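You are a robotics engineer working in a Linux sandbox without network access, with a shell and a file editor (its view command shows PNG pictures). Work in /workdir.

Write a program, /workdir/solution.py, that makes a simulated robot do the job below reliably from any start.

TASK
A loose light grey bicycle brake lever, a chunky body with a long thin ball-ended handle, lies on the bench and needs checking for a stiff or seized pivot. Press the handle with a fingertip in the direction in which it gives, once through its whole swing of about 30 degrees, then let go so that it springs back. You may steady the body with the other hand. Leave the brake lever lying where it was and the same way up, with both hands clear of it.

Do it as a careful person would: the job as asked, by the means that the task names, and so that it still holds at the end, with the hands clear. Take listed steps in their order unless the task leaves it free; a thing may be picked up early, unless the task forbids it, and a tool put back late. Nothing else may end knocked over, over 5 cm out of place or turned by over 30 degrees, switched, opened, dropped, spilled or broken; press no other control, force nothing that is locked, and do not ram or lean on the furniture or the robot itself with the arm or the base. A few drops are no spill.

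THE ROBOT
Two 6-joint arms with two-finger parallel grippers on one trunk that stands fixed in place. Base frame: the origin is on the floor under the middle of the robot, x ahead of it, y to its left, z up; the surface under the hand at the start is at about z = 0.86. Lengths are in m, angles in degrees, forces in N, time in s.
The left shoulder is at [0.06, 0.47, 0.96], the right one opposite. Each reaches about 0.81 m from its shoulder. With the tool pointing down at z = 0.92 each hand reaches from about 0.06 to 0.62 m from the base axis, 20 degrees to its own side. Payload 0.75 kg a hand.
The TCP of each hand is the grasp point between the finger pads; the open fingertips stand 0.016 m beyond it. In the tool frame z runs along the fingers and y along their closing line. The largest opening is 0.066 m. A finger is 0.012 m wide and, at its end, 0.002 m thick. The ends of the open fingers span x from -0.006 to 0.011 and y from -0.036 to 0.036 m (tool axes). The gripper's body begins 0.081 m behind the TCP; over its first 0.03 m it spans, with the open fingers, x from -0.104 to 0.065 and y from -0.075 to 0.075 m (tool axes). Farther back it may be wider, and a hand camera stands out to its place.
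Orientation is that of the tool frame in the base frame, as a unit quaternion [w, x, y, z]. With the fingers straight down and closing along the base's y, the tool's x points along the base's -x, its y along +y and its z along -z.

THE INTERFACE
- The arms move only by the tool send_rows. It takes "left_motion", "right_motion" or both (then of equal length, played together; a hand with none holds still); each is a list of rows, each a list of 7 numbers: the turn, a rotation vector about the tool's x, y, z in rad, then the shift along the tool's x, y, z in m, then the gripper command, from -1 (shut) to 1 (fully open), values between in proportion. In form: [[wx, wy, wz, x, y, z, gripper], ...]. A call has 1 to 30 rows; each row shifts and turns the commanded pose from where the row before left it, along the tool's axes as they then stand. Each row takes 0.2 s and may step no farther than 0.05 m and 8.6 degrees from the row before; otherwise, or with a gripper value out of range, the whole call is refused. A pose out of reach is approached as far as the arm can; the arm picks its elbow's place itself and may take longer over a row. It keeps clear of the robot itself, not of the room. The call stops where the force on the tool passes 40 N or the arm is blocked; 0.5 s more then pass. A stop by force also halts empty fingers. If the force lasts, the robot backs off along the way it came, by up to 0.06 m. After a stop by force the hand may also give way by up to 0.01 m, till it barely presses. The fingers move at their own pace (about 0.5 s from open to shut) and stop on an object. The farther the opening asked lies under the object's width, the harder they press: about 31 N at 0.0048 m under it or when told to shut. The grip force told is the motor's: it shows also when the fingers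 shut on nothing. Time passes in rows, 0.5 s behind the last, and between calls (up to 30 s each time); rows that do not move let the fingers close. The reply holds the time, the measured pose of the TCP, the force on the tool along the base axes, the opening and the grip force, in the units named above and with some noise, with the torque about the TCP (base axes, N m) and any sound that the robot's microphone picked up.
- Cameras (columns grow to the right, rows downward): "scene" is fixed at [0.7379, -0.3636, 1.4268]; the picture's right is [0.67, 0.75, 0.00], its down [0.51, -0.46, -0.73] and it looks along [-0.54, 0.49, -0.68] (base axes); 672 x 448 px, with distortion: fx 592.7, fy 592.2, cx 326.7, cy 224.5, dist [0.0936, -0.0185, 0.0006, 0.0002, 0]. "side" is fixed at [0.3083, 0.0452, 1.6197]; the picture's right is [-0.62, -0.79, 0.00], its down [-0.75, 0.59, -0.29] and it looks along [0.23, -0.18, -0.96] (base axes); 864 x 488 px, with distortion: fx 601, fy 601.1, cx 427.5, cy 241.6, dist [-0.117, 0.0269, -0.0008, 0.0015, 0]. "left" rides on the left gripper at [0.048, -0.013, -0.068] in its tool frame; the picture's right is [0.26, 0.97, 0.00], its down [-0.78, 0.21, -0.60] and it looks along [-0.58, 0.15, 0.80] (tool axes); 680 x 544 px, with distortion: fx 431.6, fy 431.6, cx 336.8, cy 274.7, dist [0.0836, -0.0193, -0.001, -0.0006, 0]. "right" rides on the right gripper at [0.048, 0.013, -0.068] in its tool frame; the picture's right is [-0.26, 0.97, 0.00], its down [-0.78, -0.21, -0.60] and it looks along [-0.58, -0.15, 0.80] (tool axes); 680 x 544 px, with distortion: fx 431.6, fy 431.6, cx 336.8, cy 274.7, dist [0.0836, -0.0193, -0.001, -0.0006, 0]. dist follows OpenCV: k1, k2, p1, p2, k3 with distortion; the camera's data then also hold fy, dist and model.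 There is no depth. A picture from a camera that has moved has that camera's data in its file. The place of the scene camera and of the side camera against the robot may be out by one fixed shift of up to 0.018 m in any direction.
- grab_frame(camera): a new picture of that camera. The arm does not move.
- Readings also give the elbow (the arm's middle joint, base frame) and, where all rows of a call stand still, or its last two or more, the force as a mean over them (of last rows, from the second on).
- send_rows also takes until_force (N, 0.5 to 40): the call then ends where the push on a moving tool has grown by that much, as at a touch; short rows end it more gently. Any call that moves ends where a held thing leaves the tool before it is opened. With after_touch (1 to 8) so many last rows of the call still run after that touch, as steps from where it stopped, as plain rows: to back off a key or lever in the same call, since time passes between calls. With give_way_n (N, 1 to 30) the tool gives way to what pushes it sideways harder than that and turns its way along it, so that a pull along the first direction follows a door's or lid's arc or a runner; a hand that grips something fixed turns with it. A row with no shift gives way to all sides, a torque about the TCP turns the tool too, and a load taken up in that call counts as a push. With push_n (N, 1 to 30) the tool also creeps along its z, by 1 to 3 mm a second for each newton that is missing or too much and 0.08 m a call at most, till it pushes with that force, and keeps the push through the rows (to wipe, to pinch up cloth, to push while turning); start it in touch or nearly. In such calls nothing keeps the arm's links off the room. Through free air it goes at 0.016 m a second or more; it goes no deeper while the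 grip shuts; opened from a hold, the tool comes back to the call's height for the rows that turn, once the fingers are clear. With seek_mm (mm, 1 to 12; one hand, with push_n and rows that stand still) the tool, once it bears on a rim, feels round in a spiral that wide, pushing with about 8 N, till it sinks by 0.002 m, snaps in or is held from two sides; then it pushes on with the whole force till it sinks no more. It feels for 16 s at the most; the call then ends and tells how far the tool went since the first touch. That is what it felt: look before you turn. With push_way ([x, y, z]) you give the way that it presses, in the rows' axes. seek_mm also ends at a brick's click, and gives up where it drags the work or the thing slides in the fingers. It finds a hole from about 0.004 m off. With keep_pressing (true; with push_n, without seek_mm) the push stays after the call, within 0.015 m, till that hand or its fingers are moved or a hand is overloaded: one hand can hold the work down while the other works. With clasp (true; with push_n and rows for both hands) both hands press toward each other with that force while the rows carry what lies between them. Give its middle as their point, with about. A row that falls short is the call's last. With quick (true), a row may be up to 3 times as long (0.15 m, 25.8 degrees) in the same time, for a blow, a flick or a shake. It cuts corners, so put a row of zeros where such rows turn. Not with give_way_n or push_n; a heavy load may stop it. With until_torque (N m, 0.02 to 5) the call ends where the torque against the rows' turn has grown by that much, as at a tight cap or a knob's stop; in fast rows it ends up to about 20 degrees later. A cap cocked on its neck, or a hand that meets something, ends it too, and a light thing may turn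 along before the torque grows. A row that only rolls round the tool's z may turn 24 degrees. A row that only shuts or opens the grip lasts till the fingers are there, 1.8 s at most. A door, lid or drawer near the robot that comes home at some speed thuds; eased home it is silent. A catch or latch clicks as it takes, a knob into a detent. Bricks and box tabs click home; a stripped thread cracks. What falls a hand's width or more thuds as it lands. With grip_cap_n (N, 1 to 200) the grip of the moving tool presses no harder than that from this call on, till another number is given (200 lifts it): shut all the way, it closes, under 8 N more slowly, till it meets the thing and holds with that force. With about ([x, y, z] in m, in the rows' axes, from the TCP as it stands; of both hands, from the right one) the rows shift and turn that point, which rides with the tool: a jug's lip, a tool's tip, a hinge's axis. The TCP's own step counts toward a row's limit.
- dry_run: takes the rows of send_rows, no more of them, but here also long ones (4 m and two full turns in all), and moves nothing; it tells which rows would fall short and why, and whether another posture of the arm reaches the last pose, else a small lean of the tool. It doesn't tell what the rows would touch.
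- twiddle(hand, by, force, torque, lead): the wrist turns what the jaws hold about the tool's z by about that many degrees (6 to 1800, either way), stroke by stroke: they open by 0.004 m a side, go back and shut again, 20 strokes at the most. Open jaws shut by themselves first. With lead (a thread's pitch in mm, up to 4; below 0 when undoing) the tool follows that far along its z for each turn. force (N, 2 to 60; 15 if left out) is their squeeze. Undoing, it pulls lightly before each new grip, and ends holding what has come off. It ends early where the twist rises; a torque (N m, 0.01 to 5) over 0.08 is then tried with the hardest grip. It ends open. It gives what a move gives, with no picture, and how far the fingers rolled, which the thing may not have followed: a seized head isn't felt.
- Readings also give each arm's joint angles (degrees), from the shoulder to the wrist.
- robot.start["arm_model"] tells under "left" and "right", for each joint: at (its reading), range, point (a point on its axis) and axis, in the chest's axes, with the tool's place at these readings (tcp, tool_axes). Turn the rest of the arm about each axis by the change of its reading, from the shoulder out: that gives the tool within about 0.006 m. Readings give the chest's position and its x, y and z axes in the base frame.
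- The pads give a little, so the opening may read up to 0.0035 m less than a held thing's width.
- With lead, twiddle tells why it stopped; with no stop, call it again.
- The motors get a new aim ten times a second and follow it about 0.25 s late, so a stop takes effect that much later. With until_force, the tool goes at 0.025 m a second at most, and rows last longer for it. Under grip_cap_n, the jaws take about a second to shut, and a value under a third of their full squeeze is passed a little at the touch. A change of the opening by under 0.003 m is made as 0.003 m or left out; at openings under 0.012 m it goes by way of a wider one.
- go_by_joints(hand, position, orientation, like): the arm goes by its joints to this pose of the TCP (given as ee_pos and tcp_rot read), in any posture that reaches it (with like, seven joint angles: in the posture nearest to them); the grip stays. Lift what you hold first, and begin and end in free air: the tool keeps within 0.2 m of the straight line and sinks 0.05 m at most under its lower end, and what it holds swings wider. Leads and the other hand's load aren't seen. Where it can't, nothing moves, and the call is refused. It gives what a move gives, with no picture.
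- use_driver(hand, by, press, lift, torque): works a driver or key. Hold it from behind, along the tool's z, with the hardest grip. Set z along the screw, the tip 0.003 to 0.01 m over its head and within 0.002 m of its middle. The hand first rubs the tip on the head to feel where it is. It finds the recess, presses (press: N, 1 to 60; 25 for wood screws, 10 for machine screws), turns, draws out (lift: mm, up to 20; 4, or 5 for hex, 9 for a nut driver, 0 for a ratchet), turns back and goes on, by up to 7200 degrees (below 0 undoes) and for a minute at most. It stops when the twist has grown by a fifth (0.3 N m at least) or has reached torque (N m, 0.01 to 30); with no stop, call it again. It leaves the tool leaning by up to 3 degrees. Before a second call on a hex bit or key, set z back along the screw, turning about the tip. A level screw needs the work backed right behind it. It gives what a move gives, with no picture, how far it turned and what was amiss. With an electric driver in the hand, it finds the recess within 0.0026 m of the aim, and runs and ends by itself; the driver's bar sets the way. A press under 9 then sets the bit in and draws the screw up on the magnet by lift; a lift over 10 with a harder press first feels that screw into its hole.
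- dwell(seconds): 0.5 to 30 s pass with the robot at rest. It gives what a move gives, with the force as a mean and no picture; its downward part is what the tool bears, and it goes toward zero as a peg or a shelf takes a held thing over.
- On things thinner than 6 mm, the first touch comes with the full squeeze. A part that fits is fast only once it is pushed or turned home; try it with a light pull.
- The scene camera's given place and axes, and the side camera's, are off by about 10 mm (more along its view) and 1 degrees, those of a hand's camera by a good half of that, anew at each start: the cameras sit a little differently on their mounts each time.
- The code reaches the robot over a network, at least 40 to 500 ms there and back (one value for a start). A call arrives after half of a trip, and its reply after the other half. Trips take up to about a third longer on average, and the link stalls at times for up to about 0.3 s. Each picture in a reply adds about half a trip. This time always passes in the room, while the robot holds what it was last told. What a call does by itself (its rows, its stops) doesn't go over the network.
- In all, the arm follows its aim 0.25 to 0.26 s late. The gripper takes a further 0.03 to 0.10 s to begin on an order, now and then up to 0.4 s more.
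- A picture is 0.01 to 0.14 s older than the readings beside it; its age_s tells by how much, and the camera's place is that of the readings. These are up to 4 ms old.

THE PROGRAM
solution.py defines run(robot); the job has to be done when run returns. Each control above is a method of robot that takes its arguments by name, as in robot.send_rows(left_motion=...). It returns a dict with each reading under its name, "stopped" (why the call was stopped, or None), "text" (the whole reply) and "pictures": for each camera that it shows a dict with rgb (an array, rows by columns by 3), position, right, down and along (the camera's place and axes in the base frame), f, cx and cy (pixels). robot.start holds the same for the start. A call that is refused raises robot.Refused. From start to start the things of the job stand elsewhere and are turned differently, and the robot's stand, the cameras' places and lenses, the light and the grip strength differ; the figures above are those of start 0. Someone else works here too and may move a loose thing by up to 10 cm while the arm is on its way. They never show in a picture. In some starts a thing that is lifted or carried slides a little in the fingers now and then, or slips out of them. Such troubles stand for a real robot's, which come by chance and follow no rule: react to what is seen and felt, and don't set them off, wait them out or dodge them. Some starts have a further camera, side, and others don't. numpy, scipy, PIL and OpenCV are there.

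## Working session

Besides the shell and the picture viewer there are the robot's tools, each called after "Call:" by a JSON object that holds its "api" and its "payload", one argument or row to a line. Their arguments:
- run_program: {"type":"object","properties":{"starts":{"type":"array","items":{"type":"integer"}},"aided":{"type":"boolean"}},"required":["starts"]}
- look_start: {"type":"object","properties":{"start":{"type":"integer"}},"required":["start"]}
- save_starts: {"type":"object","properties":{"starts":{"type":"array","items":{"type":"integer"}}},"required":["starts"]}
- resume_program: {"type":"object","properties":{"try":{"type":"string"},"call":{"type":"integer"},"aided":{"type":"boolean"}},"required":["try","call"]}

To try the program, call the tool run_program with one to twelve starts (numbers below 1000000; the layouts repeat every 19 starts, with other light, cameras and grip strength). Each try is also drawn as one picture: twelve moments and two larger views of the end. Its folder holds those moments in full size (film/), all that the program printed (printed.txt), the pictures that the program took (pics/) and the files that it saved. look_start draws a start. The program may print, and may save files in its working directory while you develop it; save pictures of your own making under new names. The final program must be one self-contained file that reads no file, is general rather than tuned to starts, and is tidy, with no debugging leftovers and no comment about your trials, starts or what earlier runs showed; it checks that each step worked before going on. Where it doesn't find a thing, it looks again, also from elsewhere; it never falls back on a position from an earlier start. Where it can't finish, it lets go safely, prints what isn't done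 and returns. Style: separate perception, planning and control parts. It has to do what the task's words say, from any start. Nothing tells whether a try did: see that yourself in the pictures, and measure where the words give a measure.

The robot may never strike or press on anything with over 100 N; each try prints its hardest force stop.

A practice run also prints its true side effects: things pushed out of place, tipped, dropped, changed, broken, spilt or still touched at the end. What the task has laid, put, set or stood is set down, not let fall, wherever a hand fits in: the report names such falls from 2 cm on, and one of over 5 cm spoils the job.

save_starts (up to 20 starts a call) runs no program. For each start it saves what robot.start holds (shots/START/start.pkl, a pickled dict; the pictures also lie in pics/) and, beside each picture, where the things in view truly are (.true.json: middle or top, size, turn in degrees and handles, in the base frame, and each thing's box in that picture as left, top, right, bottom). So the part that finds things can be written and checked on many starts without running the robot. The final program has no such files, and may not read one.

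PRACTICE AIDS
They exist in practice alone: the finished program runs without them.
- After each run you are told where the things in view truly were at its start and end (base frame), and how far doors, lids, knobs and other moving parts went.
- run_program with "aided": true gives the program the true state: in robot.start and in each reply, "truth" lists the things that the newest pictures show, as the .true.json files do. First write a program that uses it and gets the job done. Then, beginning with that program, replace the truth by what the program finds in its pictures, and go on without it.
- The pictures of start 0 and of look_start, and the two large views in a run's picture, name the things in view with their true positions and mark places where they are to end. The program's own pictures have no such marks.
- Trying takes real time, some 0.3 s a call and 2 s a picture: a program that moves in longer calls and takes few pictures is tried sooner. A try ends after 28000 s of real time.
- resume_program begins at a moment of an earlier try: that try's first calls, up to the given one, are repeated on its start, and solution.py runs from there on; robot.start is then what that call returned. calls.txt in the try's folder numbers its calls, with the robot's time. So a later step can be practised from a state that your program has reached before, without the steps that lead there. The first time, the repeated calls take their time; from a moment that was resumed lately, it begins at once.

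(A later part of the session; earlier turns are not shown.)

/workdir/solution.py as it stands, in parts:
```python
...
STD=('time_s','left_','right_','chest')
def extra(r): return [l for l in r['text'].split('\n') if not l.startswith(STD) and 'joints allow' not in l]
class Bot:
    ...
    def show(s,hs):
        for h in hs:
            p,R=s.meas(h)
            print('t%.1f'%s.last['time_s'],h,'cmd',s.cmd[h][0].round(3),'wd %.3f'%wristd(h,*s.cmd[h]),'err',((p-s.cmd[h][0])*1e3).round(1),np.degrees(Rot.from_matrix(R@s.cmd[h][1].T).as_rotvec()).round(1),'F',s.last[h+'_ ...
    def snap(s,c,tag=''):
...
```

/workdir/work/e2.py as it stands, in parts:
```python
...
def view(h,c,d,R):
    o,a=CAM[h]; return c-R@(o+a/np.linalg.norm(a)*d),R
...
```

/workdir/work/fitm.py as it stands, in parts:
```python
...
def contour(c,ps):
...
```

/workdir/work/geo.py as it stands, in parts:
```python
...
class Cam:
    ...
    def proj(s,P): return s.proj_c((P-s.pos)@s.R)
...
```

View /workdir/work/z.png

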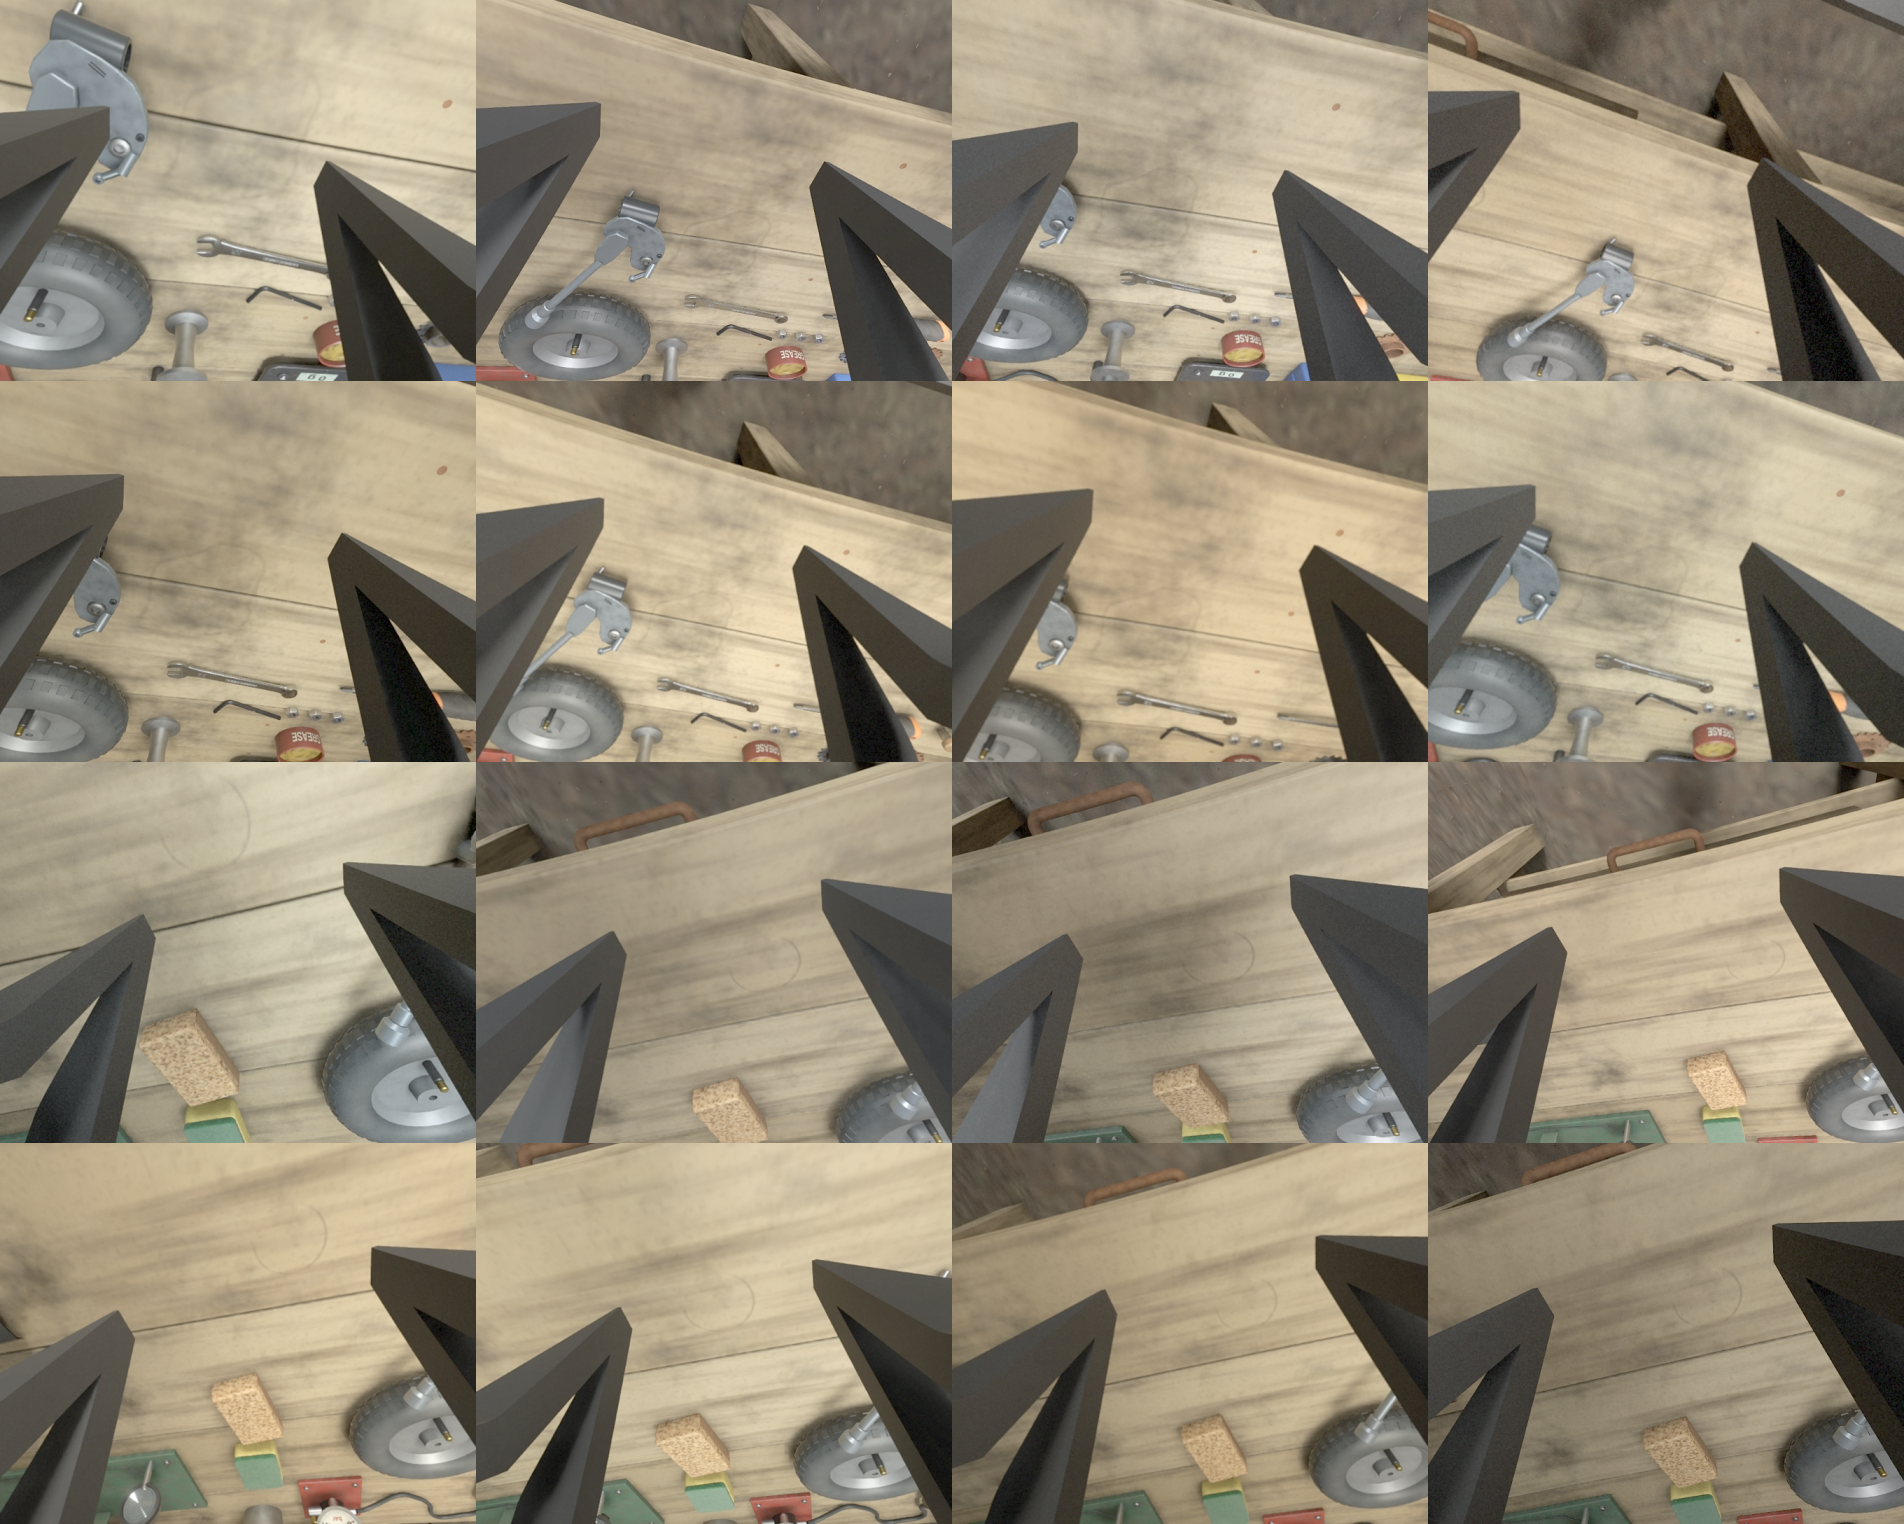

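```bash
cd /workdir/work; cat > fitf.py <<'E'
from geo import *
from fitm import contour
def q2R(q): return Rot.from_quat([q[1],q[2],q[3],q[0]]).as_matrix()
cams=[]
for i in range(19):
    s=pickle.load(open(f'../shots/{i}/start.pkl','rb'))
    for h in('left','right'):
        c=Cam(s['pictures'][h]); R=q2R(s[h+'_tcp_rot']); c.pos0=R.T@(c.pos-s[h+'_ee_pos']); c.R0=R.T@c.R; c.h=h; c.wid=s[h+'_width']
        c.l=np.log(cv2.GaussianBlur(c.rgb[...,0].astype(np.float32),(0,0),.8)+12); cams.append(c)
for h in('left','right'): print(np.mean([c.pos0 for c in cams if c.h==h],0),np.std([c.pos0 for c in cams if c.h==h],0),np.mean([c.R0 for c in cams if c.h==h],0).round(4).tolist(),set(c.wid for c in cams))
f0=np.array([-2,10,2,-14,18,20,0,0,16.]); fs=np.array([3,3,.3,5,5,5,1,.5,.5])
def fingers(f):
    x0,x1,t,b0,b1,bt,bi,ti,zt=f; out=[]
    for s in(1,-1):
        out.append(np.array([(x,s*(33+y),zt) for x in(x0,x1) for y in(ti,ti+t)]+[(x,s*(33+y),-24) for x in(b0,b1) for y in(bi,bt)])/1e3)
    return out
def setp(c,v): c.pos=c.pos0+v[:3]/1e3; c.R=Rot.from_rotvec(np.radians(v[3:])).as_matrix()@c.R0
def match(c,p,n,rng):
    s=np.arange(-rng-5,rng+5.1,.5); q=(p[:,None]+s[None,:,None]*n[:,None]).astype(np.float32)
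    l=cv2.remap(c.l,q[...,0],q[...,1],cv2.INTER_LINEAR,borderMode=cv2.BORDER_REPLICATE); e=np.exp(l); m=len(s)
    sc=np.stack([l[:,k+3:k+10].mean(1)-l[:,k-9:k-2].mean(1) for k in range(10,m-10)],1)
    gr=np.stack([e[:,k+1]-e[:,k-1] for k in range(10,m-10)],1)
    k=(gr*np.clip(sc,0,.6)).argmax(1); return s[10:m-10][k],sc[np.arange(len(k)),k]>0.4
f=f0.copy(); X=np.zeros((len(cams),6)); sg=np.array([3,3,3,.6,.6,.6])
for it,rng in enumerate([45,40,30,25,20,12,8,6,4,4,3,3]):
    H=np.zeros((9+X.size,)*2); g=np.zeros(9+X.size); rs=[]
    for k,c in enumerate(cams):
        setp(c,X[k]); i,j,t,n,p=contour(c,fingers(f)); d,ok=match(c,p,n,rng); ok&=(i%8<4)|(j%8<4); i,j,t,n,q=i[ok],j[ok],t[ok],n[ok],p[ok]+d[ok,None]*n[ok]
        def res(x):
            setp(c,x[9:]); V=np.vstack(fingers(x[:9])); return ((c.proj(V[i]*(1-t)+V[j]*t)-q)*n).sum(1)
        x=np.r_[f,X[k]]; r=res(x); J=np.stack([(res(x+1e-3*e)-r)/1e-3 for e in np.eye(15)],1); w=1/(1+(r/max(1,rng/3))**2)/4/max(1,rng/6)**2
        w=w*np.where((i%8<4)&(j%8<4),4,1)
        idx=np.r_[:9,9+6*k+np.arange(6)]; H[np.ix_(idx,idx)]+=J.T@(J*w[:,None]); g[idx]+=J.T@(w*r); rs.append(np.median(abs(r)))
    pr=1/np.r_[fs,np.tile(sg,len(cams))]**2; H+=np.diag(pr); g+=pr*np.r_[f-f0,X.ravel()]
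    dx=-np.linalg.solve(H,g); f+=dx[:9]; X+=dx[9:].reshape(-1,6); print(it,f.round(2),np.mean(rs).round(2),np.max(rs).round(2))
print(X.mean(0),X.std(0),abs(X).max(0))
ims=[]
for k in(2,10,16,19,23,33):
    c=cams[k]; setp(c,X[k]); im=(255*(c.rgb/255.)**.55).astype(np.uint8)[...,::-1].copy()
    for p in contour(c,fingers(f))[4]: cv2.circle(im,tuple(np.round(p*16).astype(int)),10,(0,255,0),-1,16,4)
    ims.append(im[60:])
cv2.imwrite('z.png',cv2.resize(np.vstack([np.hstack(ims[:3]),np.hstack(ims[3:])]),None,fx=.8,fy=.8,interpolation=cv2.INTER_AREA))
P=pickle.load(open('model.pkl','rb')); a=np.radians(-1.15); A=np.array([[np.cos(a),-np.sin(a)],[np.sin(a),np.cos(a)]])
T=lambda p:((np.array(p).reshape(-1,2)-P['post2'][:2])@A.T).round(1).tolist()
for k in('plate','root'): print(k,T(P[k]))
for k in('tube','adj1','adj2','bolt','rod'): print(k,T(P[k][:2]),P[k][2].round(1),T(P[k][3:5]),P[k][5:].round(1))
for k in('post1','eye','washer'): print(k,T(P[k][:2]),P[k][2:].round(1))
print('centre',T([.9,6.1]))
E
python3 fitf.py
```

```text
[ 0.0475 -0.0127 -0.0664] [0.0003 0.0003 0.0003] [[0.2561, -0.776, -0.5763], [0.9666, 0.2054, 0.1531], [-0.0004, -0.5963, 0.8028]] {0.066, 0.0659, 0.0661}
[ 0.0475  0.0126 -0.0678] [0.0008 0.0007 0.0003] [[-0.2561, -0.776, -0.5764], [0.9666, -0.2052, -0.1533], [0.0006, -0.5965, 0.8026]] {0.066, 0.0659, 0.0661}
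0 [ -0.36   9.54   2.47 -12.54  17.6   21.18   2.46   0.12  15.77] 17.88 35.0
1 [  0.31  10.24   1.97 -12.66  18.81  16.32   2.81  -0.43  15.45] 2.41 12.5
2 [  0.46  10.35   1.83 -12.55  18.81  16.42   2.76  -0.51  15.38] 0.5 1.5
3 [  0.48  10.36   1.79 -12.53  18.84  16.31   2.75  -0.52  15.38] 0.21 1.0
4 [  0.49  10.36   1.76 -12.55  18.82  16.38   2.76  -0.52  15.38] 0.13 1.0
5 [  0.48  10.35   1.7  -12.6   18.71  16.68   2.79  -0.53  15.37] 0.08 0.5
6 [  0.48  10.36   1.67 -12.68  18.62  16.9    2.82  -0.53  15.38] 0.03 0.5
7 [  0.45  10.33   1.66 -12.71  18.58  17.     2.83  -0.53  15.39] 0.0 0.0
8 [  0.45  10.34   1.64 -12.71  18.56  17.07   2.84  -0.53  15.39] 0.0 0.0
9 [  0.45  10.33   1.65 -12.7   18.57  17.01   2.83  -0.53  15.38] 0.0 0.0
10 [  0.45  10.34   1.65 -12.71  18.56  17.05   2.83  -0.53  15.38] 0.0 0.0
11 [  0.46  10.34   1.65 -12.71  18.56  17.04   2.83  -0.53  15.38] 0.0 0.0
[-0.0912  0.2339  0.6213  0.0079 -0.0181  0.0016] [4.5309 2.9863 5.5029 0.3666 0.3326 0.4105] [11.9011  6.9198 14.2268  1.0246  0.9936  1.1226]
plate [[-35.7, 10.6], [-34.4, 1.6], [-22.0, -8.3], [-14.3, -12.0], [-6.7, -11.5], [1.5, 12.8], [8.1, 19.2], [30.5, 19.5], [40.3, 22.9], [45.2, 31.9], [39.6, 43.1], [26.9, 50.5], [14.4, 53.9], [3.4, 54.1], [-12.2, 49.6], [-20.5, 44.6], [-28.3, 32.8]]
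root [[-19.6, 2.4], [-14.1, 14.2], [-1.7, 14.2], [22.2, 2.2], [34.3, -6.9], [29.7, -16.4], [19.6, -17.0], [5.2, -13.6], [-14.9, -5.1]]
tube [[-29.9, 37.7]] 13.7 [[-35.6, 1.1]] [13.9 12.2]
adj1 [[27.4, 45.8]] 30.1 [[39.8, 40.2]] [39.8  3.9]
adj2 [[37.7, 40.1]] 37.2 [[44.7, 26.6]] [40.4  2.9]
bolt [[-43.0, 6.9]] 5.2 [[-49.9, 9.4]] [3.8 1. ]
rod [[27.4, -9.7]] 34.1 [[127.0, -76.1]] [54.4]
post1 [[23.6, 37.2]] [7.6]
eye [[44.5, 25.9]] [38.8 43.3  3.8]
washer [[24.2, 37.1]] [ 7.7 31.9]
centre [[-3.6, 21.1]]
```

View /workdir/work/z.png

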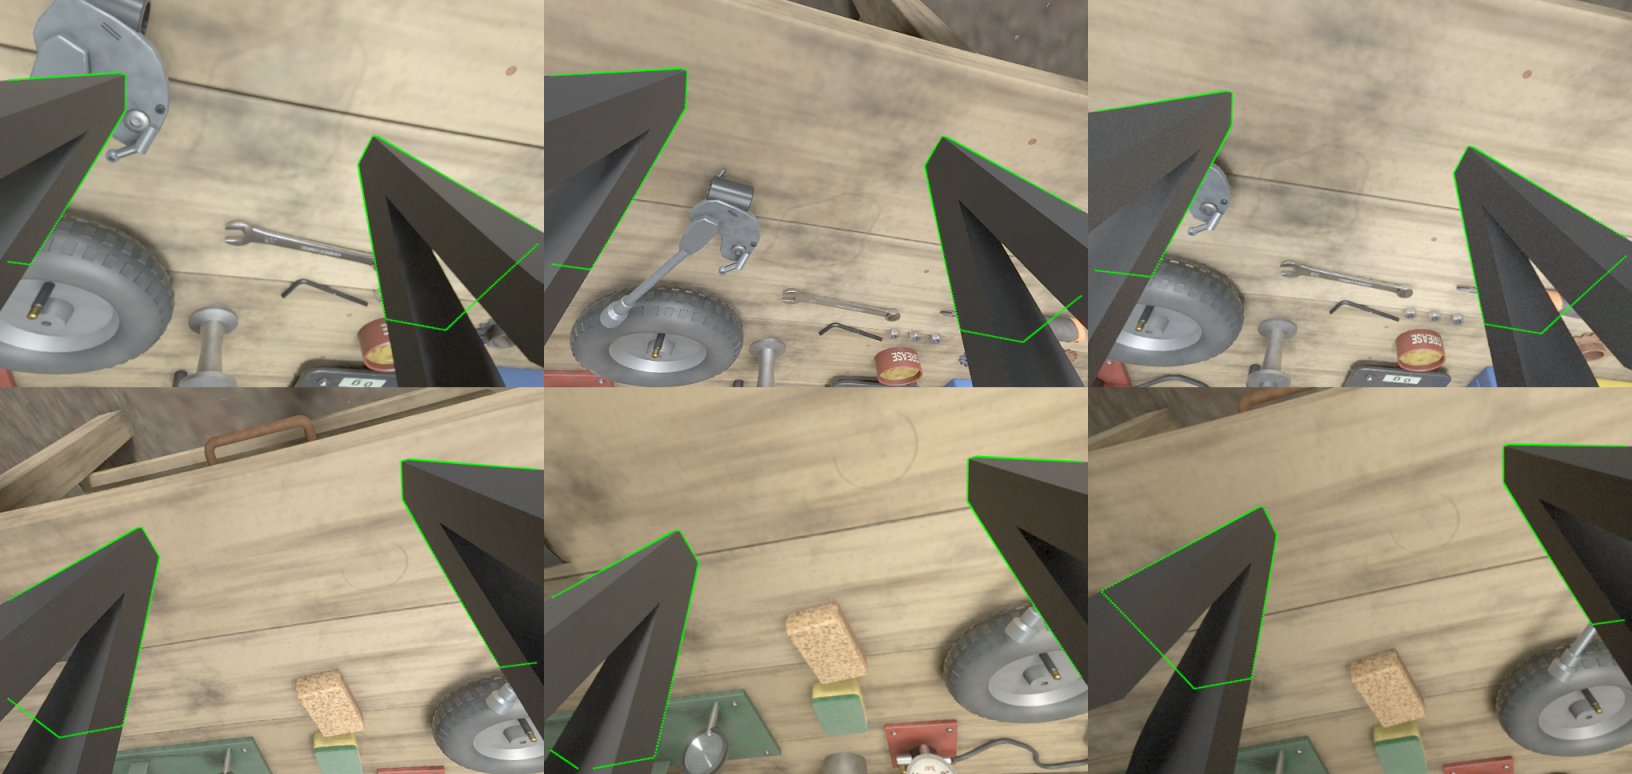

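```bash
cd /workdir/work; cat > p0_head.py <<'E'
"""Check the pivot of a loose brake lever: steady its body, press its handle once, let go.

Parts: geometry and models, perception, planning, control, and the job itself.
Lengths are in metres and angles in degrees unless a name says otherwise.
"""
from dataclasses import dataclass, field, replace

import cv2
import numpy as np
from scipy.spatial.transform import Rotation

# ----------------------------------------------------------------------------
# Geometry and models
# ----------------------------------------------------------------------------

BENCH_Z = 0.86
UP = np.array([0.0, 0.0, 1.0])
FULL_OPENING = 0.066
SWING = 30.0


def rotation(vector):
    return Rotation.from_rotvec(vector, degrees=True).as_matrix()


def rotation_vector(matrix):
    return Rotation.from_matrix(matrix).as_rotvec(degrees=True)


def about_z(angle):
    return rotation(UP * angle)


def unit(vector):
    return np.asarray(vector, float) / np.linalg.norm(vector)


def wrapped(angle):
    return (angle + 180.0) % 360.0 - 180.0


def bearing(vector):
    return np.degrees(np.arctan2(vector[1], vector[0]))


@dataclass(frozen=True)
class Pose:
    p: np.ndarray
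    R: np.ndarray

    def __matmul__(self, other):
        return Pose(self.p + self.R @ other.p, self.R @ other.R)

    def inverse(self):
        return Pose(-self.R.T @ self.p, self.R.T)

    def apply(self, points):
        return np.asarray(points) @ self.R.T + self.p

    def shifted(self, shift):
        return Pose(self.p + shift, self.R)


def ring(centre, axis, radius):
    axis = unit(axis)
    u = unit(np.cross(axis, UP if abs(axis[2]) < 0.9 else (1, 0, 0)))
    t = np.linspace(0, 2 * np.pi, 16, endpoint=False)[:, None]
    return np.asarray(centre) + radius * (np.cos(t) * u + np.sin(t) * np.cross(axis, u))


def cylinder(a, b, radius):
    axis = np.subtract(b, a)
    return np.vstack([ring(a, axis, radius), ring(b, axis, radius)])


def prism(outline, low, high):
    return np.array([(x, y, z) for z in (low, high) for x, y in outline])


# The lever as convex pieces, in millimetres. Its frame has the origin on the bench
# under the pivot, x from the clamp tube toward the tip of the plate's wing and z up.
# The handle gives clockwise as seen from above, away from the wing.
PLATE = np.array([(-35.7, 10.6), (-34.4, 1.6), (-22.0, -8.3), (-14.3, -12.0), (-6.7, -11.5),
                  (1.5, 12.8), (8.1, 19.2), (30.5, 19.5), (40.3, 22.9), (45.2, 31.9),
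                  (39.6, 43.1), (26.9, 50.5), (14.4, 53.9), (3.4, 54.1), (-12.2, 49.6),
                  (-20.5, 44.6), (-28.3, 32.8)])
HANDLE_ROOT = np.array([(-19.6, 2.4), (-14.1, 14.2), (-1.7, 14.2), (22.2, 2.2), (34.3, -6.9),
                        (29.7, -16.4), (19.6, -17.0), (5.2, -13.6), (-14.9, -5.1)])
ROD_START, ROD_END = np.array([27.4, -9.7, 34.1]), np.array([127.0, -76.1, 54.4])
ROD_WAY = unit(ROD_END - ROD_START)
BODY = [piece / 1000 for piece in (
    prism(PLATE[[0, 1, 2, 3, 4, 5, 6, 14, 15, 16]], 22.9, 28.6),
    prism(PLATE[6:15], 22.9, 28.6),
    cylinder((-29.9, 37.7, 13.7), (-35.6, 1.1, 13.9), 12.2),
    cylinder((23.6, 37.2, 0.5), (23.6, 37.2, 31.9), 7.6),
    cylinder((0, 0, 0.5), (0, 0, 24), 5.6),
    cylinder((27.4, 45.8, 30.1), (39.8, 40.2, 39.8), 3.9),
    cylinder((37.7, 40.1, 37.2), (44.7, 26.6, 40.4), 2.9),
    cylinder((44.5, 25.9, 38.8), (44.5, 25.9, 43.3), 3.8))]
HANDLE = [piece / 1000 for piece in (
    prism(HANDLE_ROOT, 29.9, 35.5),
    cylinder(ROD_START, ROD_END - 34 * ROD_WAY, 4.5),
    cylinder(ROD_END - 34 * ROD_WAY, ROD_END - 19 * ROD_WAY, 6.7),
    np.vstack([cylinder(ROD_END - 19 * ROD_WAY, ROD_END - 3.3 * ROD_WAY, 9.6),
               ring(ROD_END, ROD_WAY, 6.0)]))]
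LEVER_MIDDLE = np.array([0.03, 0.0, 0.03])
FINGERTIP = np.array([0.0054, 0.0, 0.0154])


def lever_pieces(swing):
    turn = about_z(-swing)
    return BODY + [piece @ turn.T for piece in HANDLE]


def finger_pieces(opening, length=0.04):
    """Both fingers in the tool frame, from their tips back by that length."""
    tip = np.array([(x, y, 15.4) for x in (0.5, 10.3) for y in (-0.5, 1.1)]) / 1000
    back = np.array([(x, y, -24.0) for x in (-12.7, 18.6) for y in (2.8, 17.0)]) / 1000
    finger = np.vstack([tip, tip + (back - tip) * length / 0.0394]) + (0, opening / 2, 0)
    return [finger, finger * (1, -1, 1)]


@dataclass(frozen=True)
class Lever:
    """Where the lever lies, and how far its handle is pressed."""
    place: np.ndarray
    yaw: float
    swing: float = 0.0

    @property
    def pose(self):
        return Pose(self.place, about_z(self.yaw))


E
cat > p1_perc.py <<'E'
# ----------------------------------------------------------------------------
# Perception
# ----------------------------------------------------------------------------

class View:
    """One picture with its lens, its stated pose and the maps that edges are sought in."""

    def __init__(self, picture):
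        axes = np.array([picture["right"], picture["down"], picture["along"]], float).T
        self.pose = Pose(np.array(picture["position"], float), Rotation.from_matrix(axes).as_matrix())
        self.focal = np.array([picture["f"], picture.get("fy", picture["f"])])
        self.centre = np.array([picture["cx"], picture["cy"]])
        self.distortion = np.array(picture.get("dist", np.zeros(5)), float)
        self.colour = cv2.GaussianBlur(np.asarray(picture["rgb"], np.float32), (0, 0), 0.8)
        self.size = np.array(self.colour.shape[1::-1])
        # Wood is much warmer in colour than grey metal, in light as in shadow.
        self.warmth = np.log((self.colour[..., 0] + 4) / (self.colour[..., 2] + 4))
        self.hidden = np.zeros(self.warmth.shape, np.uint8)

    def project(self, points):
        """Pixels of points that are given in the camera's frame."""
        xy = points[..., :2] / np.maximum(points[..., 2:], 0.005)
        x, y = xy[..., 0], xy[..., 1]
        r2 = np.minimum(x * x + y * y, 1.6)
        k1, k2, p1, p2, k3 = self.distortion
        gain = 1 + r2 * (k1 + r2 * (k2 + r2 * k3))
        bent = np.stack([x * gain + 2 * p1 * x * y + p2 * (r2 + 2 * x * x),
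                         y * gain + p1 * (r2 + 2 * y * y) + 2 * p2 * x * y], -1)
        return np.clip(bent * self.focal + self.centre, -8000, 8000)

    def mask(self, pieces):
        mask = np.zeros(self.warmth.shape, np.uint8)
        for piece in pieces:
            fill_hull(mask, self.project(piece))
        return mask

    def hide(self, pieces):
        """Leave out what these pieces, given in the camera's frame, cover."""
        self.hidden |= cv2.dilate(self.mask(pieces), np.ones((9, 9), np.uint8))

    def lookup(self, image, pixels):
        column, row = np.clip(np.round(pixels).astype(int), 0, self.size - 1).T
        return image[row, column]


def fill_hull(image, pixels):
    hull = cv2.convexHull(pixels.astype(np.float32))[:, 0]
    cv2.fillConvexPoly(image, np.round(hull * 16).astype(np.int32), 1, cv2.LINE_8, 4)


def sample(image, pixels):
    pixels = pixels.astype(np.float32)
    return cv2.remap(image, pixels[..., 0], pixels[..., 1], cv2.INTER_LINEAR, borderMode=cv2.BORDER_REPLICATE)


class Outline:
    """Points on the visible silhouette of convex pieces that are given in a camera's frame."""

    def __init__(self, view, pieces, spacing=3.0):
        corners = np.vstack(pieces)
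        pixels = view.project(corners)
        rows, offset = [], 0
        for index, piece in enumerate(pieces):
            own = pixels[offset:offset + len(piece)].astype(np.float32)
            hull = cv2.convexHull(own, returnPoints=False).ravel() + offset
            offset += len(piece)
            sides = pixels[np.roll(hull, -1)] - pixels[hull]
            lengths = np.linalg.norm(sides, axis=1) + 1e-9
            ends = np.cumsum(lengths)
            along = np.arange(0, ends[-1], spacing)
            k = np.searchsorted(ends, along)
            rows.append(np.column_stack([hull[k], np.roll(hull, -1)[k], 1 - (ends[k] - along) / lengths[k],
                                         sides[k, 1] / lengths[k], -sides[k, 0] / lengths[k],
                                         np.full(len(k), index)]))
        self.rows = np.vstack(rows)
        at, covered = view.project(self.points(corners)), view.mask(pieces)
        keep = (at > 5).all(1) & (at < view.size - 5).all(1) & (view.lookup(view.hidden, at) == 0)
        for distance in (2, 4):
            keep &= view.lookup(covered, at + distance * self.normals) == 0
        self.rows, self.pixels = self.rows[keep], at[keep]

    @property
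    def normals(self):
        return self.rows[:, 3:5]

    @property
    def piece(self):
        return self.rows[:, 5].astype(int)

    def points(self, corners):
        share = self.rows[:, 2:3]
        return corners[self.rows[:, 0].astype(int)] * (1 - share) + corners[self.rows[:, 1].astype(int)] * share


def find_edges(view, outline, reach, cue, least_step):
    """Along each normal, the offset of the edge at which the cue rises outward, and whether there is one."""
    offsets = np.arange(-reach - 4, reach + 4.1, 0.5)
    pixels = outline.pixels[:, None] + offsets[None, :, None] * outline.normals[:, None]
    sums = np.cumsum(sample(cue, pixels), axis=1)
    colour = sample(view.colour, pixels)
    k = np.arange(8, len(offsets) - 8)
    step = ((sums[:, k + 7] - sums[:, k + 1]) - (sums[:, k - 2] - sums[:, k - 8])) / 6
    sharpness = np.linalg.norm(colour[:, k + 1] - colour[:, k - 1], axis=2)
    nearness = np.exp(-0.5 * (offsets[k] / reach) ** 2)
    best = (np.clip(step, 0, 2 * least_step) ** 2 * np.sqrt(sharpness) * nearness).argmax(1)
    return offsets[k][best], step[np.arange(len(best)), best] > least_step


@dataclass
class Fit:
    values: np.ndarray
    sigma: np.ndarray
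    shown: np.ndarray
    matched: np.ndarray

    def share(self, pieces=slice(None)):
        """How much of the outline of these pieces lies on edges in the picture."""
        return self.matched[pieces].sum() / max(self.shown[pieces].sum(), 1)


def fit_outline(view, pieces_at, guess, spread, reaches, cue, least_step, start=None):
    """Move a model till its silhouette lies on the picture's edges.

    pieces_at(values) gives the model in the camera's frame; guess and spread are the
    values' prior, and reaches the search ranges in pixels, one for each round.
    """
    guess, spread = np.array(guess, float), np.array(spread, float)
    values = guess.copy() if start is None else np.array(start, float)
    count = len(pieces_at(values))
    fit = Fit(values, spread, np.zeros(count), np.zeros(count))
    for reach in reaches:
        outline = Outline(view, pieces_at(values))
        if len(outline.rows) < 10:
            break
        offset, found = find_edges(view, outline, reach, cue, least_step)

        def along_normals(trial):
            return (view.project(outline.points(np.vstack(pieces_at(trial)))) * outline.normals).sum(1)

        here = along_normals(values)
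        slopes = np.column_stack([(along_normals(values + 0.001 * nudge) - here) / 0.001
                                  for nudge in np.diag(spread)])
        scale, change = max(1.0, reach / 3), np.zeros(len(values))
        for _ in range(4):
            weights = found / (1 + ((offset - slopes @ change) / scale) ** 2) / (2 * scale) ** 2
            normal = slopes.T @ (slopes * weights[:, None]) + np.eye(len(values))
            change = np.linalg.solve(normal, slopes.T @ (weights * offset) + (guess - values) / spread)
        values = values + change * spread
        close = found & (np.abs(offset - slopes @ change) < 1.6)
        fit = Fit(values, spread * np.sqrt(np.diag(np.linalg.inv(normal))),
                  np.bincount(outline.piece, minlength=count), np.bincount(outline.piece, close, count))
    return fit


def calibrate_mount(view, stated, opening):
    """The hand camera's true pose in the tool frame, from the fingers in its picture, or None."""
    fingers = finger_pieces(opening, 0.09)

    def mount_at(values):
        return Pose(stated.p + values[:3], rotation(values[3:]) @ stated.R)

    def pieces_at(values):
        return [mount_at(values).inverse().apply(finger) for finger in fingers]

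    brightness = np.log(view.colour[..., 0] + 12)
    view.hidden[int(0.8 * view.size[1]):] = 1
    fits = [fit_outline(view, pieces_at, np.zeros(6), [0.005] * 3 + [0.5] * 3,
                        (45, 35, 25, 15, 8, 5, 3, 3), brightness, 0.25, start=[x, 0, z, 0, 0, 0])
            for x, z in ((0, 0), (0.007, 0.007), (-0.007, -0.007), (0.007, -0.007), (-0.007, 0.007))]
    view.hidden[:] = 0
    best = max(fits, key=Fit.share)
    return mount_at(best.values) if min(best.share(0), best.share(1)) > 0.55 else None


BODY_PIECES, HANDLE_PIECES = slice(0, len(BODY)), slice(len(BODY), None)


@dataclass
class Sighting:
    """The lever as one picture shows it, with the turn that corrects the camera's stated axes."""
    lever: Lever
    skew: np.ndarray
    fit: Fit

    @property
    def quality(self):
        return min(self.fit.share(BODY_PIECES), self.fit.share(HANDLE_PIECES))

    @property
    def swing_sigma(self):
        return self.fit.sigma[4]


@dataclass(frozen=True)
class Doubt:
    """How far each part of a guess may be off."""
    place: float = 0.02
    height: float = 0.005
    yaw: float = 8.0
    swing: float = 0.01
    skew: float = 1.0


def fit_lever(view, lever, doubt, reaches, carrier=None, skew=np.zeros(3), start=None):
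    """Refine a guess of the lever in one view.

    carrier is (pose, mount): the camera sits at mount on that pose, whose axes are off by skew.
    """
    pose, mount = carrier or (view.pose, Pose(np.zeros(3), np.eye(3)))

    def pieces_at(values):
        camera = Pose(pose.p, rotation(values[5:]) @ pose.R) @ mount
        placed = camera.inverse() @ Pose(values[:3], about_z(values[3]))
        return [placed.apply(piece) for piece in lever_pieces(values[4])]

    def values_of(state):
        return [*state.place, state.yaw, state.swing, *skew]

    spread = [doubt.place, doubt.place, doubt.height, doubt.yaw, doubt.swing] + [doubt.skew] * 3
    fit = fit_outline(view, pieces_at, values_of(lever), spread, reaches, view.warmth, 0.12,
                      start=values_of(start or lever))
    return Sighting(Lever(fit.values[:3], fit.values[3], fit.values[4]), fit.values[5:], fit)


def search_lever(view, camera, middle, extent, count=4):
    """Rough places of the resting lever round a point: grey in its shape, with wood all round."""
    cell, level, half = 0.002, BENCH_Z + 0.03, 100
    steps = np.arange(-extent - 0.15, extent + 0.15, cell)
    x, y = np.meshgrid(middle[0] + steps, middle[1] + steps)
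    inside_camera = camera.inverse().apply(np.stack([x, y, np.full_like(x, level)], -1))
    pixels = view.project(inside_camera)
    seen = (pixels > 0).all(-1) & (pixels < view.size - 1).all(-1) & (inside_camera[..., 2] > 0.03)
    seen &= sample(view.hidden, pixels) == 0
    if seen.sum() < 500:
        return []
    warmth, light = sample(view.warmth, pixels), sample(view.colour, pixels).mean(-1)
    wood = seen & (light > np.median(light[seen])) & (warmth > np.percentile(warmth[seen], 40))
    wood_warmth = np.median(warmth[wood if wood.any() else seen])
    grey = np.clip((wood_warmth - warmth - 0.15) / 0.25, 0, 1)
    grey = np.where(seen, grey - 0.5, 0).astype(np.float32)

    def footprint(pieces, pose):
        stencil = np.zeros((2 * half + 1, 2 * half + 1), np.uint8)
        for piece in pieces:
            rays = pose.apply(piece) - camera.p
            on_level = camera.p + rays * ((level - camera.p[2]) / np.minimum(rays[:, 2:], -0.01))
            fill_hull(stencil, np.clip((on_level[:, :2] - pose.p[:2]) / cell + half, -500, 500))
        return stencil

    best, best_yaw = np.full(grey.shape, -9.0), np.zeros(grey.shape)
    for yaw in range(-180, 180, 5):
        pose = Pose(np.array([*middle[:2], BENCH_Z]), about_z(yaw))
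        body, rod = footprint(BODY + HANDLE[:1], pose), footprint(HANDLE[1:], pose)
        margin = 1 - cv2.dilate(body | rod, np.ones((3, 3), np.uint8))
        scores = []
        for part in (body, rod):
            around = cv2.dilate(part, np.ones((11, 11), np.uint8)) & margin
            kernel = part / max(part.sum(), 1) - around / max(around.sum(), 1)
            scores.append(cv2.filter2D(grey, -1, kernel.astype(np.float32), borderType=cv2.BORDER_CONSTANT))
        score = scores[0] + scores[1] + np.minimum(*scores)
        best_yaw[score > best] = yaw
        best = np.maximum(best, score)
    best[np.maximum(abs(x - middle[0]), abs(y - middle[1])) > extent] = -9
    found = []
    for _ in range(count):
        peak = np.unravel_index(best.argmax(), best.shape)
        found.append(Lever(np.array([x[peak], y[peak], BENCH_Z]), best_yaw[peak]))
        best[np.hypot(x - x[peak], y - y[peak]) < 0.025] = -9
    return found


def locate_lever(view, middle=(0.48, 0.03), extent=0.35):
    """The resting lever in a fixed camera's view, or None."""
    sightings = [fit_lever(view, rough, Doubt(height=0.008, skew=0.7), (10, 8, 6, 4, 3, 3))
                 for rough in search_lever(view, view.pose, middle, extent)]
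    sightings = [s for s in sightings if s.quality > 0.45 and s.fit.matched.sum() > 50]
    return max(sightings, key=lambda s: s.fit.share(), default=None)


E
cat p0_head.py p1_perc.py > lib.py
cat > t1.py <<'E'
from lib import *
import pickle,json,time,sys,glob
np.set_printoptions(precision=1, suppress=True, linewidth=200)
def q2R(q): return Rotation.from_quat([q[1],q[2],q[3],q[0]]).as_matrix()
for i in (map(int,sys.argv[1:])):
    s=pickle.load(open(f'../shots/{i}/start.pkl','rb')); d={}
    for f in glob.glob(f'../shots/{i}/pics/*.true.json'):
        for t in json.load(open(f))['things']: d[t['name']]=t
    piv=np.array(d['brake lever arm']['pivot'])-[0,0,.029]; out=f'{i:3d} y{d["brake lever"]["yaw"]:.0f}'
    t0=time.time()
    for c in('scene','side'):
        if c not in s['pictures']: out+=' | no side'; continue
        g=locate_lever(View(s['pictures'][c]))
        out+=f' | {c} '+('None' if g is None else f'{(g.lever.place-piv)*1e3} {g.lever.yaw:.1f} q{g.quality:.2f} n{g.fit.matched.sum():.0f}')
    t1=time.time()
    for h in('left','right'):
        v=View(s['pictures'][h]); st=Pose(np.array(s[h+'_ee_pos']),q2R(s[h+'_tcp_rot'])).inverse()@v.pose
        m=calibrate_mount(v,st,s[h+'_width']); out+=' | '+('None' if m is None else f'{(m.p-st.p)*1e3}')
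    print(out,f'{t1-t0:.1f} {time.time()-t1:.1f}')
E
python3 t1.py $(seq 0 18)
```

```text
  0 y-90 | scene [-13.8  25.   -3.7] -0.5 q0.85 n134 | side [ 6.3 -3.4 -7.6] 0.4 q0.84 n145 | [-2.8 -2.7  3. ] | [-2.9 -4.4  7.1] 2.8 0.8
  1 y-90 | scene [ 2.7 -3.   6.9] -0.8 q0.85 n153 | side None | [1.7 6.  0.2] | [ 2.9 -3.  -6.6] 2.6 0.6
  2 y-90 | scene [  6.9 -15.6  -5. ] 1.1 q0.89 n151 | side [ 2.6 -4.  -0.7] -0.9 q0.63 n124 | [-6.4  2.   0.2] | [-3.9  1.5 -4.3] 2.5 0.7
  3 y-90 | scene [-20.6  17.    1.6] -0.0 q0.78 n129 | side [-6.4 14.5  3.6] 1.1 q0.72 n138 | [1.5 3.1 0.4] | [ 11.9   0.2 -10.6] 2.6 0.7
  4 y-90 | scene [-13.1  -2.9   8.6] 0.0 q0.77 n154 | side [-4.3 16.4  2. ] 0.9 q0.73 n138 | None | [ 0.6 -2.1  2.3] 2.7 0.7
  5 y-90 | scene [-12.1  19.7   3.4] 0.8 q0.70 n109 | side [-7.2  1.  -4. ] 1.0 q0.94 n116 | [-0.8  1.8  2.9] | [ 4.  -0.2  0. ] 2.7 0.7
  6 y-90 | scene [ 1.2 -9.5  8.7] -0.6 q0.94 n170 | side [-2.9 -4.4  1.9] 0.3 q0.95 n118 | [ 3.1  1.4 -4.8] | [ 0.6 -0.5  7.4] 2.6 0.7
  7 y-90 | scene [14.1 10.8  6. ] -0.4 q0.70 n125 | side [ 4.2 12.4 -0.5] -0.3 q0.78 n134 | [-1.1  3.5  0.4] | [-3.6  2.5  0.8] 2.6 0.7
  8 y-90 | scene [-4.3  3.5  1.9] 0.1 q0.82 n154 | side [12.1  6.  -0.6] 0.8 q0.95 n111 | [ 6.5  1.6 -1.3] | [1.8 2.1 6.2] 2.6 0.7
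  9 y-90 | scene [-9.9  5.4  7.7] 0.4 q0.95 n177 | side [-2.3 13.1 -4.5] 0.6 q0.83 n137 | [-2.7  6.7  7.7] | [ 0.2 -0.   6.1] 2.5 0.7
 10 y-90 | scene [ 3.7 -0.8 10.7] 2.1 q0.80 n152 | side [ 10.7 -12.8  -1.9] 0.6 q0.83 n145 | [-1.5 -1.9 -2.4] | [-3.   1.8 -5.3] 2.6 0.7
 11 y-90 | scene [-14.2   0.3  -1.5] 0.2 q0.78 n126 | side [5.5 5.4 0.2] 0.3 q0.65 n140 | [-1.1  2.1 -0.8] | [-4.7 -3.9 13.2] 2.5 0.7
 12 y-90 | scene [-4.8 -1.7  5.3] 0.3 q0.84 n165 | side [-3.1  4.8 -5.4] 0.9 q0.73 n133 | [11.  -0.8 -4.7] | [-3.4  0.2 -4.3] 2.4 0.6
 13 y-90 | scene [-13.4  15.2   0.3] -0.6 q0.80 n127 | side [5.8 6.1 0.6] -0.2 q0.94 n119 | [ 6.6  1.9 -5.5] | [ 8.   0.8 -7.2] 2.3 0.6
 14 y-90 | scene [10.3  6.   1.2] -0.1 q0.67 n126 | side [-4.4  6.5 -1.2] 0.5 q0.94 n119 | [ 2.1  0.8 -2.7] | [-4.9  1.4  4.5] 2.4 0.7
 15 y-90 | scene [-15.3  17.3   6.9] -0.3 q0.92 n173 | side [ 7.4  0.2 -0.3] 1.2 q0.76 n101 | [-7.7 -0.9  3.2] | [-6.   3.   6.1] 2.3 0.6
 16 y-90 | scene [-6.4 16.7  0.5] -1.9 q0.76 n111 | side [2.4 9.2 0.5] 0.2 q0.55 n124 | [-0.7 -2.1  2.7] | [-0.6 -6.5 -4.1] 2.3 0.6
 17 y-90 | scene [-4.2 -8.1 -3. ] 0.4 q0.86 n151 | side [ 2.   0.3 -0.8] 1.0 q0.79 n138 | [ 2.4  6.  -0.3] | [-6.6 -1.1  5.5] 2.3 0.7
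 18 y-90 | scene [-24.2 -15.    2.3] -0.2 q0.85 n159 | side [ 3.5  7.3 -0.8] -0.4 q0.71 n133 | [-0.3 -5.3 -2.8] | [-3.2 -2.7 14.2] 2.3 0.7
```

```bash
cd /workdir/work; cat > x_ctrl.py <<'E'
import pickle
np.set_printoptions(precision=1, suppress=True, linewidth=200)
SHOULDER={'left':np.array([.06,.47,.96]),'right':np.array([.06,-.47,.96])}
def q2R(q): return Rotation.from_quat([q[1],q[2],q[3],q[0]]).as_matrix()
def tool_axes(heading,lean,roll=0.):
    return about_z(heading)@rotation([0,-lean,0])@np.diag([-1.,1,-1])@about_z(roll)
def stretch(name,pose): return np.linalg.norm(pose.p-0.1997*pose.R[:,2]-SHOULDER[name])
STD=('time_s','left_','right_','chest')
def extra(r): return [l for l in r['text'].split('\n') if not l.startswith(STD) and 'joints allow' not in l]
LOG=[]
class Hand:
    def __init__(s,robot,name):
        s.robot=robot; s.name=name; s.take(robot.start); s.aim=s.read; s.grip=1.
        v=View(robot.start['pictures'][name]); s.stated=s.read.inverse()@v.pose
        s.mount=calibrate_mount(v,s.stated,s.opening); s.skew=np.zeros(3); s.lever=None
    def take(s,r):
        s.last=r; s.read=Pose(np.array(r[s.name+'_ee_pos']),q2R(r[s.name+'_tcp_rot'])); s.opening=r[s.name+'_width']; s.force=np.array(r[s.name+'_wrist_force'])
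    def rows(s,aims):
        out=[];cur=s.aim
        for a in aims:
            out.append([*map(float,np.radians(rotation_vector(cur.R.T@a.R))),*map(float,cur.R.T@(a.p-cur.p)),float(s.grip)]); cur=a
        return out
    def line(s,goal,step=.025,turn=7.,hold=1):
        rv=rotation_vector(s.aim.R.T@goal.R)
        n=max(1,int(np.ceil(np.linalg.norm(goal.p-s.aim.p)/step)),int(np.ceil(np.linalg.norm(rv)/turn)))
        return [Pose(s.aim.p+(goal.p-s.aim.p)*k/n,s.aim.R@rotation(rv*k/n)) for k in range(1,n+1)]+[goal]*hold
    def play(s,aims,tag='',**kw):
        for k in range(0,len(aims),30):
            part=aims[k:k+30]; r=s.robot.send_rows(**{s.name+'_motion':s.rows(part)},**kw); s.take(r); s.aim=part[-1]
            print(f"t{r['time_s']:.1f} {s.name} {tag} read {s.read.p*1e3} lag {(s.read.p-s.aim.p)*1e3} {rotation_vector(s.read.R@s.aim.R.T)} wd {stretch(s.name,s.aim):.3f} F {s.force} w {s.opening*1e3:.1f} {r[s.name+'_finger_force']}",r['stopped'] or '',extra(r) or '')
            if r['stopped'] or 'short' in r['text']: s.aim=s.read; return False
        return True
    def move(s,goal,tag='',step=.025,hold=1,**kw): return s.play(s.line(goal,step,hold=hold),tag,**kw)
    def correct(s,goal,tag='',step=.01,**kw):
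        return s.move(Pose(s.aim.p+goal.p-s.read.p,goal.R@s.read.R.T@s.aim.R),tag,step,**kw)
    def to_read(s,local):
        g=s.lever.pose@local; return Pose(g.p,rotation(-s.skew)@g.R)
    def local(s): return s.lever.pose.inverse()@Pose(s.read.p,rotation(s.skew)@s.read.R)
    def look(s,doubt=None,tag='',keep=True,guess=None):
        r=s.robot.grab_frame(camera=s.name); v=View(r['pictures'][s.name]); tool=v.pose@s.stated.inverse()
        if s.mount is None: s.mount=calibrate_mount(v,s.stated,s.opening)
        v.hide([s.mount.inverse().apply(f) for f in finger_pieces(s.opening,0.08)])
        guess=guess or s.lever
        if doubt is None:
            cam=Pose(tool.p,rotation(s.skew)@tool.R)@s.mount
            gs=[fit_lever(v,c,Doubt(.02,.012,5,.01,4),(24,18,12,8,6,4,3,3),(tool,s.mount),s.skew) for c in search_lever(v,cam,guess.place,0.12,3)]
            g=max(gs,key=lambda g:g.fit.share())
        else: g=fit_lever(v,guess,doubt,(30,22,16,12,8,6,4,3,3),(tool,s.mount),s.skew)
        T={t['name']:t for t in r.get('truth',[])}
        tr=(T.get('brake lever arm',{}).get('now'),T.get('brake lever',{}).get('centre'),T.get('brake lever',{}).get('yaw'),T.get('brake lever',{}).get('tilt'))
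        if keep: s.lever,s.skew=g.lever,g.skew
        print(f"   look {s.name} {tag} {g.lever.place*1e3} yaw {g.lever.yaw:.1f} sw {g.lever.swing:.1f}+-{g.swing_sigma:.1f} skew {g.skew} q {g.fit.share(BODY_PIECES):.2f} {g.fit.share(HANDLE_PIECES):.2f} n{g.fit.matched.sum():.0f} local {s.local().p*1e3} truth {tr}")
        cam=Pose(tool.p,rotation(g.skew)@tool.R)@s.mount; im=np.ascontiguousarray(r['pictures'][s.name]['rgb'][...,::-1])
        for p in Outline(v,[(cam.inverse()@g.lever.pose).apply(q) for q in lever_pieces(g.lever.swing)]).pixels: cv2.circle(im,tuple(int(a) for a in np.round(p*16)),10,(0,255,0),-1,16,4)
        cv2.putText(im,f'{len(LOG)} {s.name} {tag}',(5,25),0,.8,(0,255,255),2); cv2.imwrite(f'ov{len(LOG):02d}.jpg',im); LOG.append(0)
        return g
    def servo(s,local,tag,tol=.0015,n=4,look=True):
        for i in range(n):
            s.correct(s.to_read(local),tag)
            if look: s.look(Doubt(.006,.006,1.5,.01,1.5),tag)
            if np.linalg.norm(s.local().p-local.p)<tol: break
def truth(robot,tag=''):
    T={t['name']:t for t in robot.grab_frame(camera='scene').get('truth',[])}
    print('   TRUTH',tag,T.get('brake lever arm',{}).get('now'),[T.get('brake lever',{}).get(k) for k in('centre','yaw','tilt')])
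def tip_pose(tip,R): return Pose(np.array(tip)-R@FINGERTIP,R)
E
cat > x1.py <<'E'
def run(robot):
    L,R=Hand(robot,'left'),Hand(robot,'right')
    lever=locate_lever(View(robot.start['pictures']['scene'])).lever; lever=replace(lever,place=np.array([*lever.place[:2],BENCH_Z]))
    L.lever=R.lever=lever
    L.move(Pose(np.array([.28,.3,1.08]),tool_axes(-30,10)))
    ax=tool_axes(60,25,160)
    n=np.array([.555,.832,0]); c=(ROD_START+72*ROD_WAY)/1e3
    tip=c+n*0.02-[0,0,0.012]
    R.move(R.to_read(tip_pose(tip+[-0.03,0,0.11],ax)),'view'); R.look()
    R.grip=-1
    R.servo(tip_pose(tip+[0,0,0.05],ax),'above',n=2)
    R.servo(tip_pose(tip,ax),'down',n=3,look=False); R.look(Doubt(.004,.004,1,.01,1),keep=False)
    for k in range(8):
        R.move(R.aim.shifted(-n*0.005),'push',step=.0025,hold=3); R.look(Doubt(.004,.004,3,10,1),keep=False)
    for k in range(4):
        R.move(R.aim.shifted(n*0.01),'back',step=.0025,hold=3); truth(robot)
    R.move(R.aim.shifted(UP*0.1),'up')
    for k in range(4):
        R.move(R.aim.shifted(-n*0.01),'free',step=.0025,hold=3)
E
cat > sheet.py <<'E'
import sys,glob,cv2,numpy as np
d=glob.glob(f'/workdir/runs/{sys.argv[1]}*')[0]; fs=sorted(glob.glob(d+'/ov*.jpg'))
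if len(sys.argv)>2: fs=[fs[int(k)] for k in sys.argv[2:]]
n=4 if len(fs)>6 else 3; w=1600//n
ims=[cv2.resize(cv2.imread(f),(w,int(w*.8)),interpolation=cv2.INTER_AREA) for f in fs]
while len(ims)%n: ims.append(ims[0]*0)
cv2.imwrite('/workdir/work/z.png',np.vstack([np.hstack(ims[r:r+n]) for r in range(0,len(ims),n)]))
E
cat p0_head.py p1_perc.py x_ctrl.py x1.py > ../solution.py
```

```text
(no output)
```

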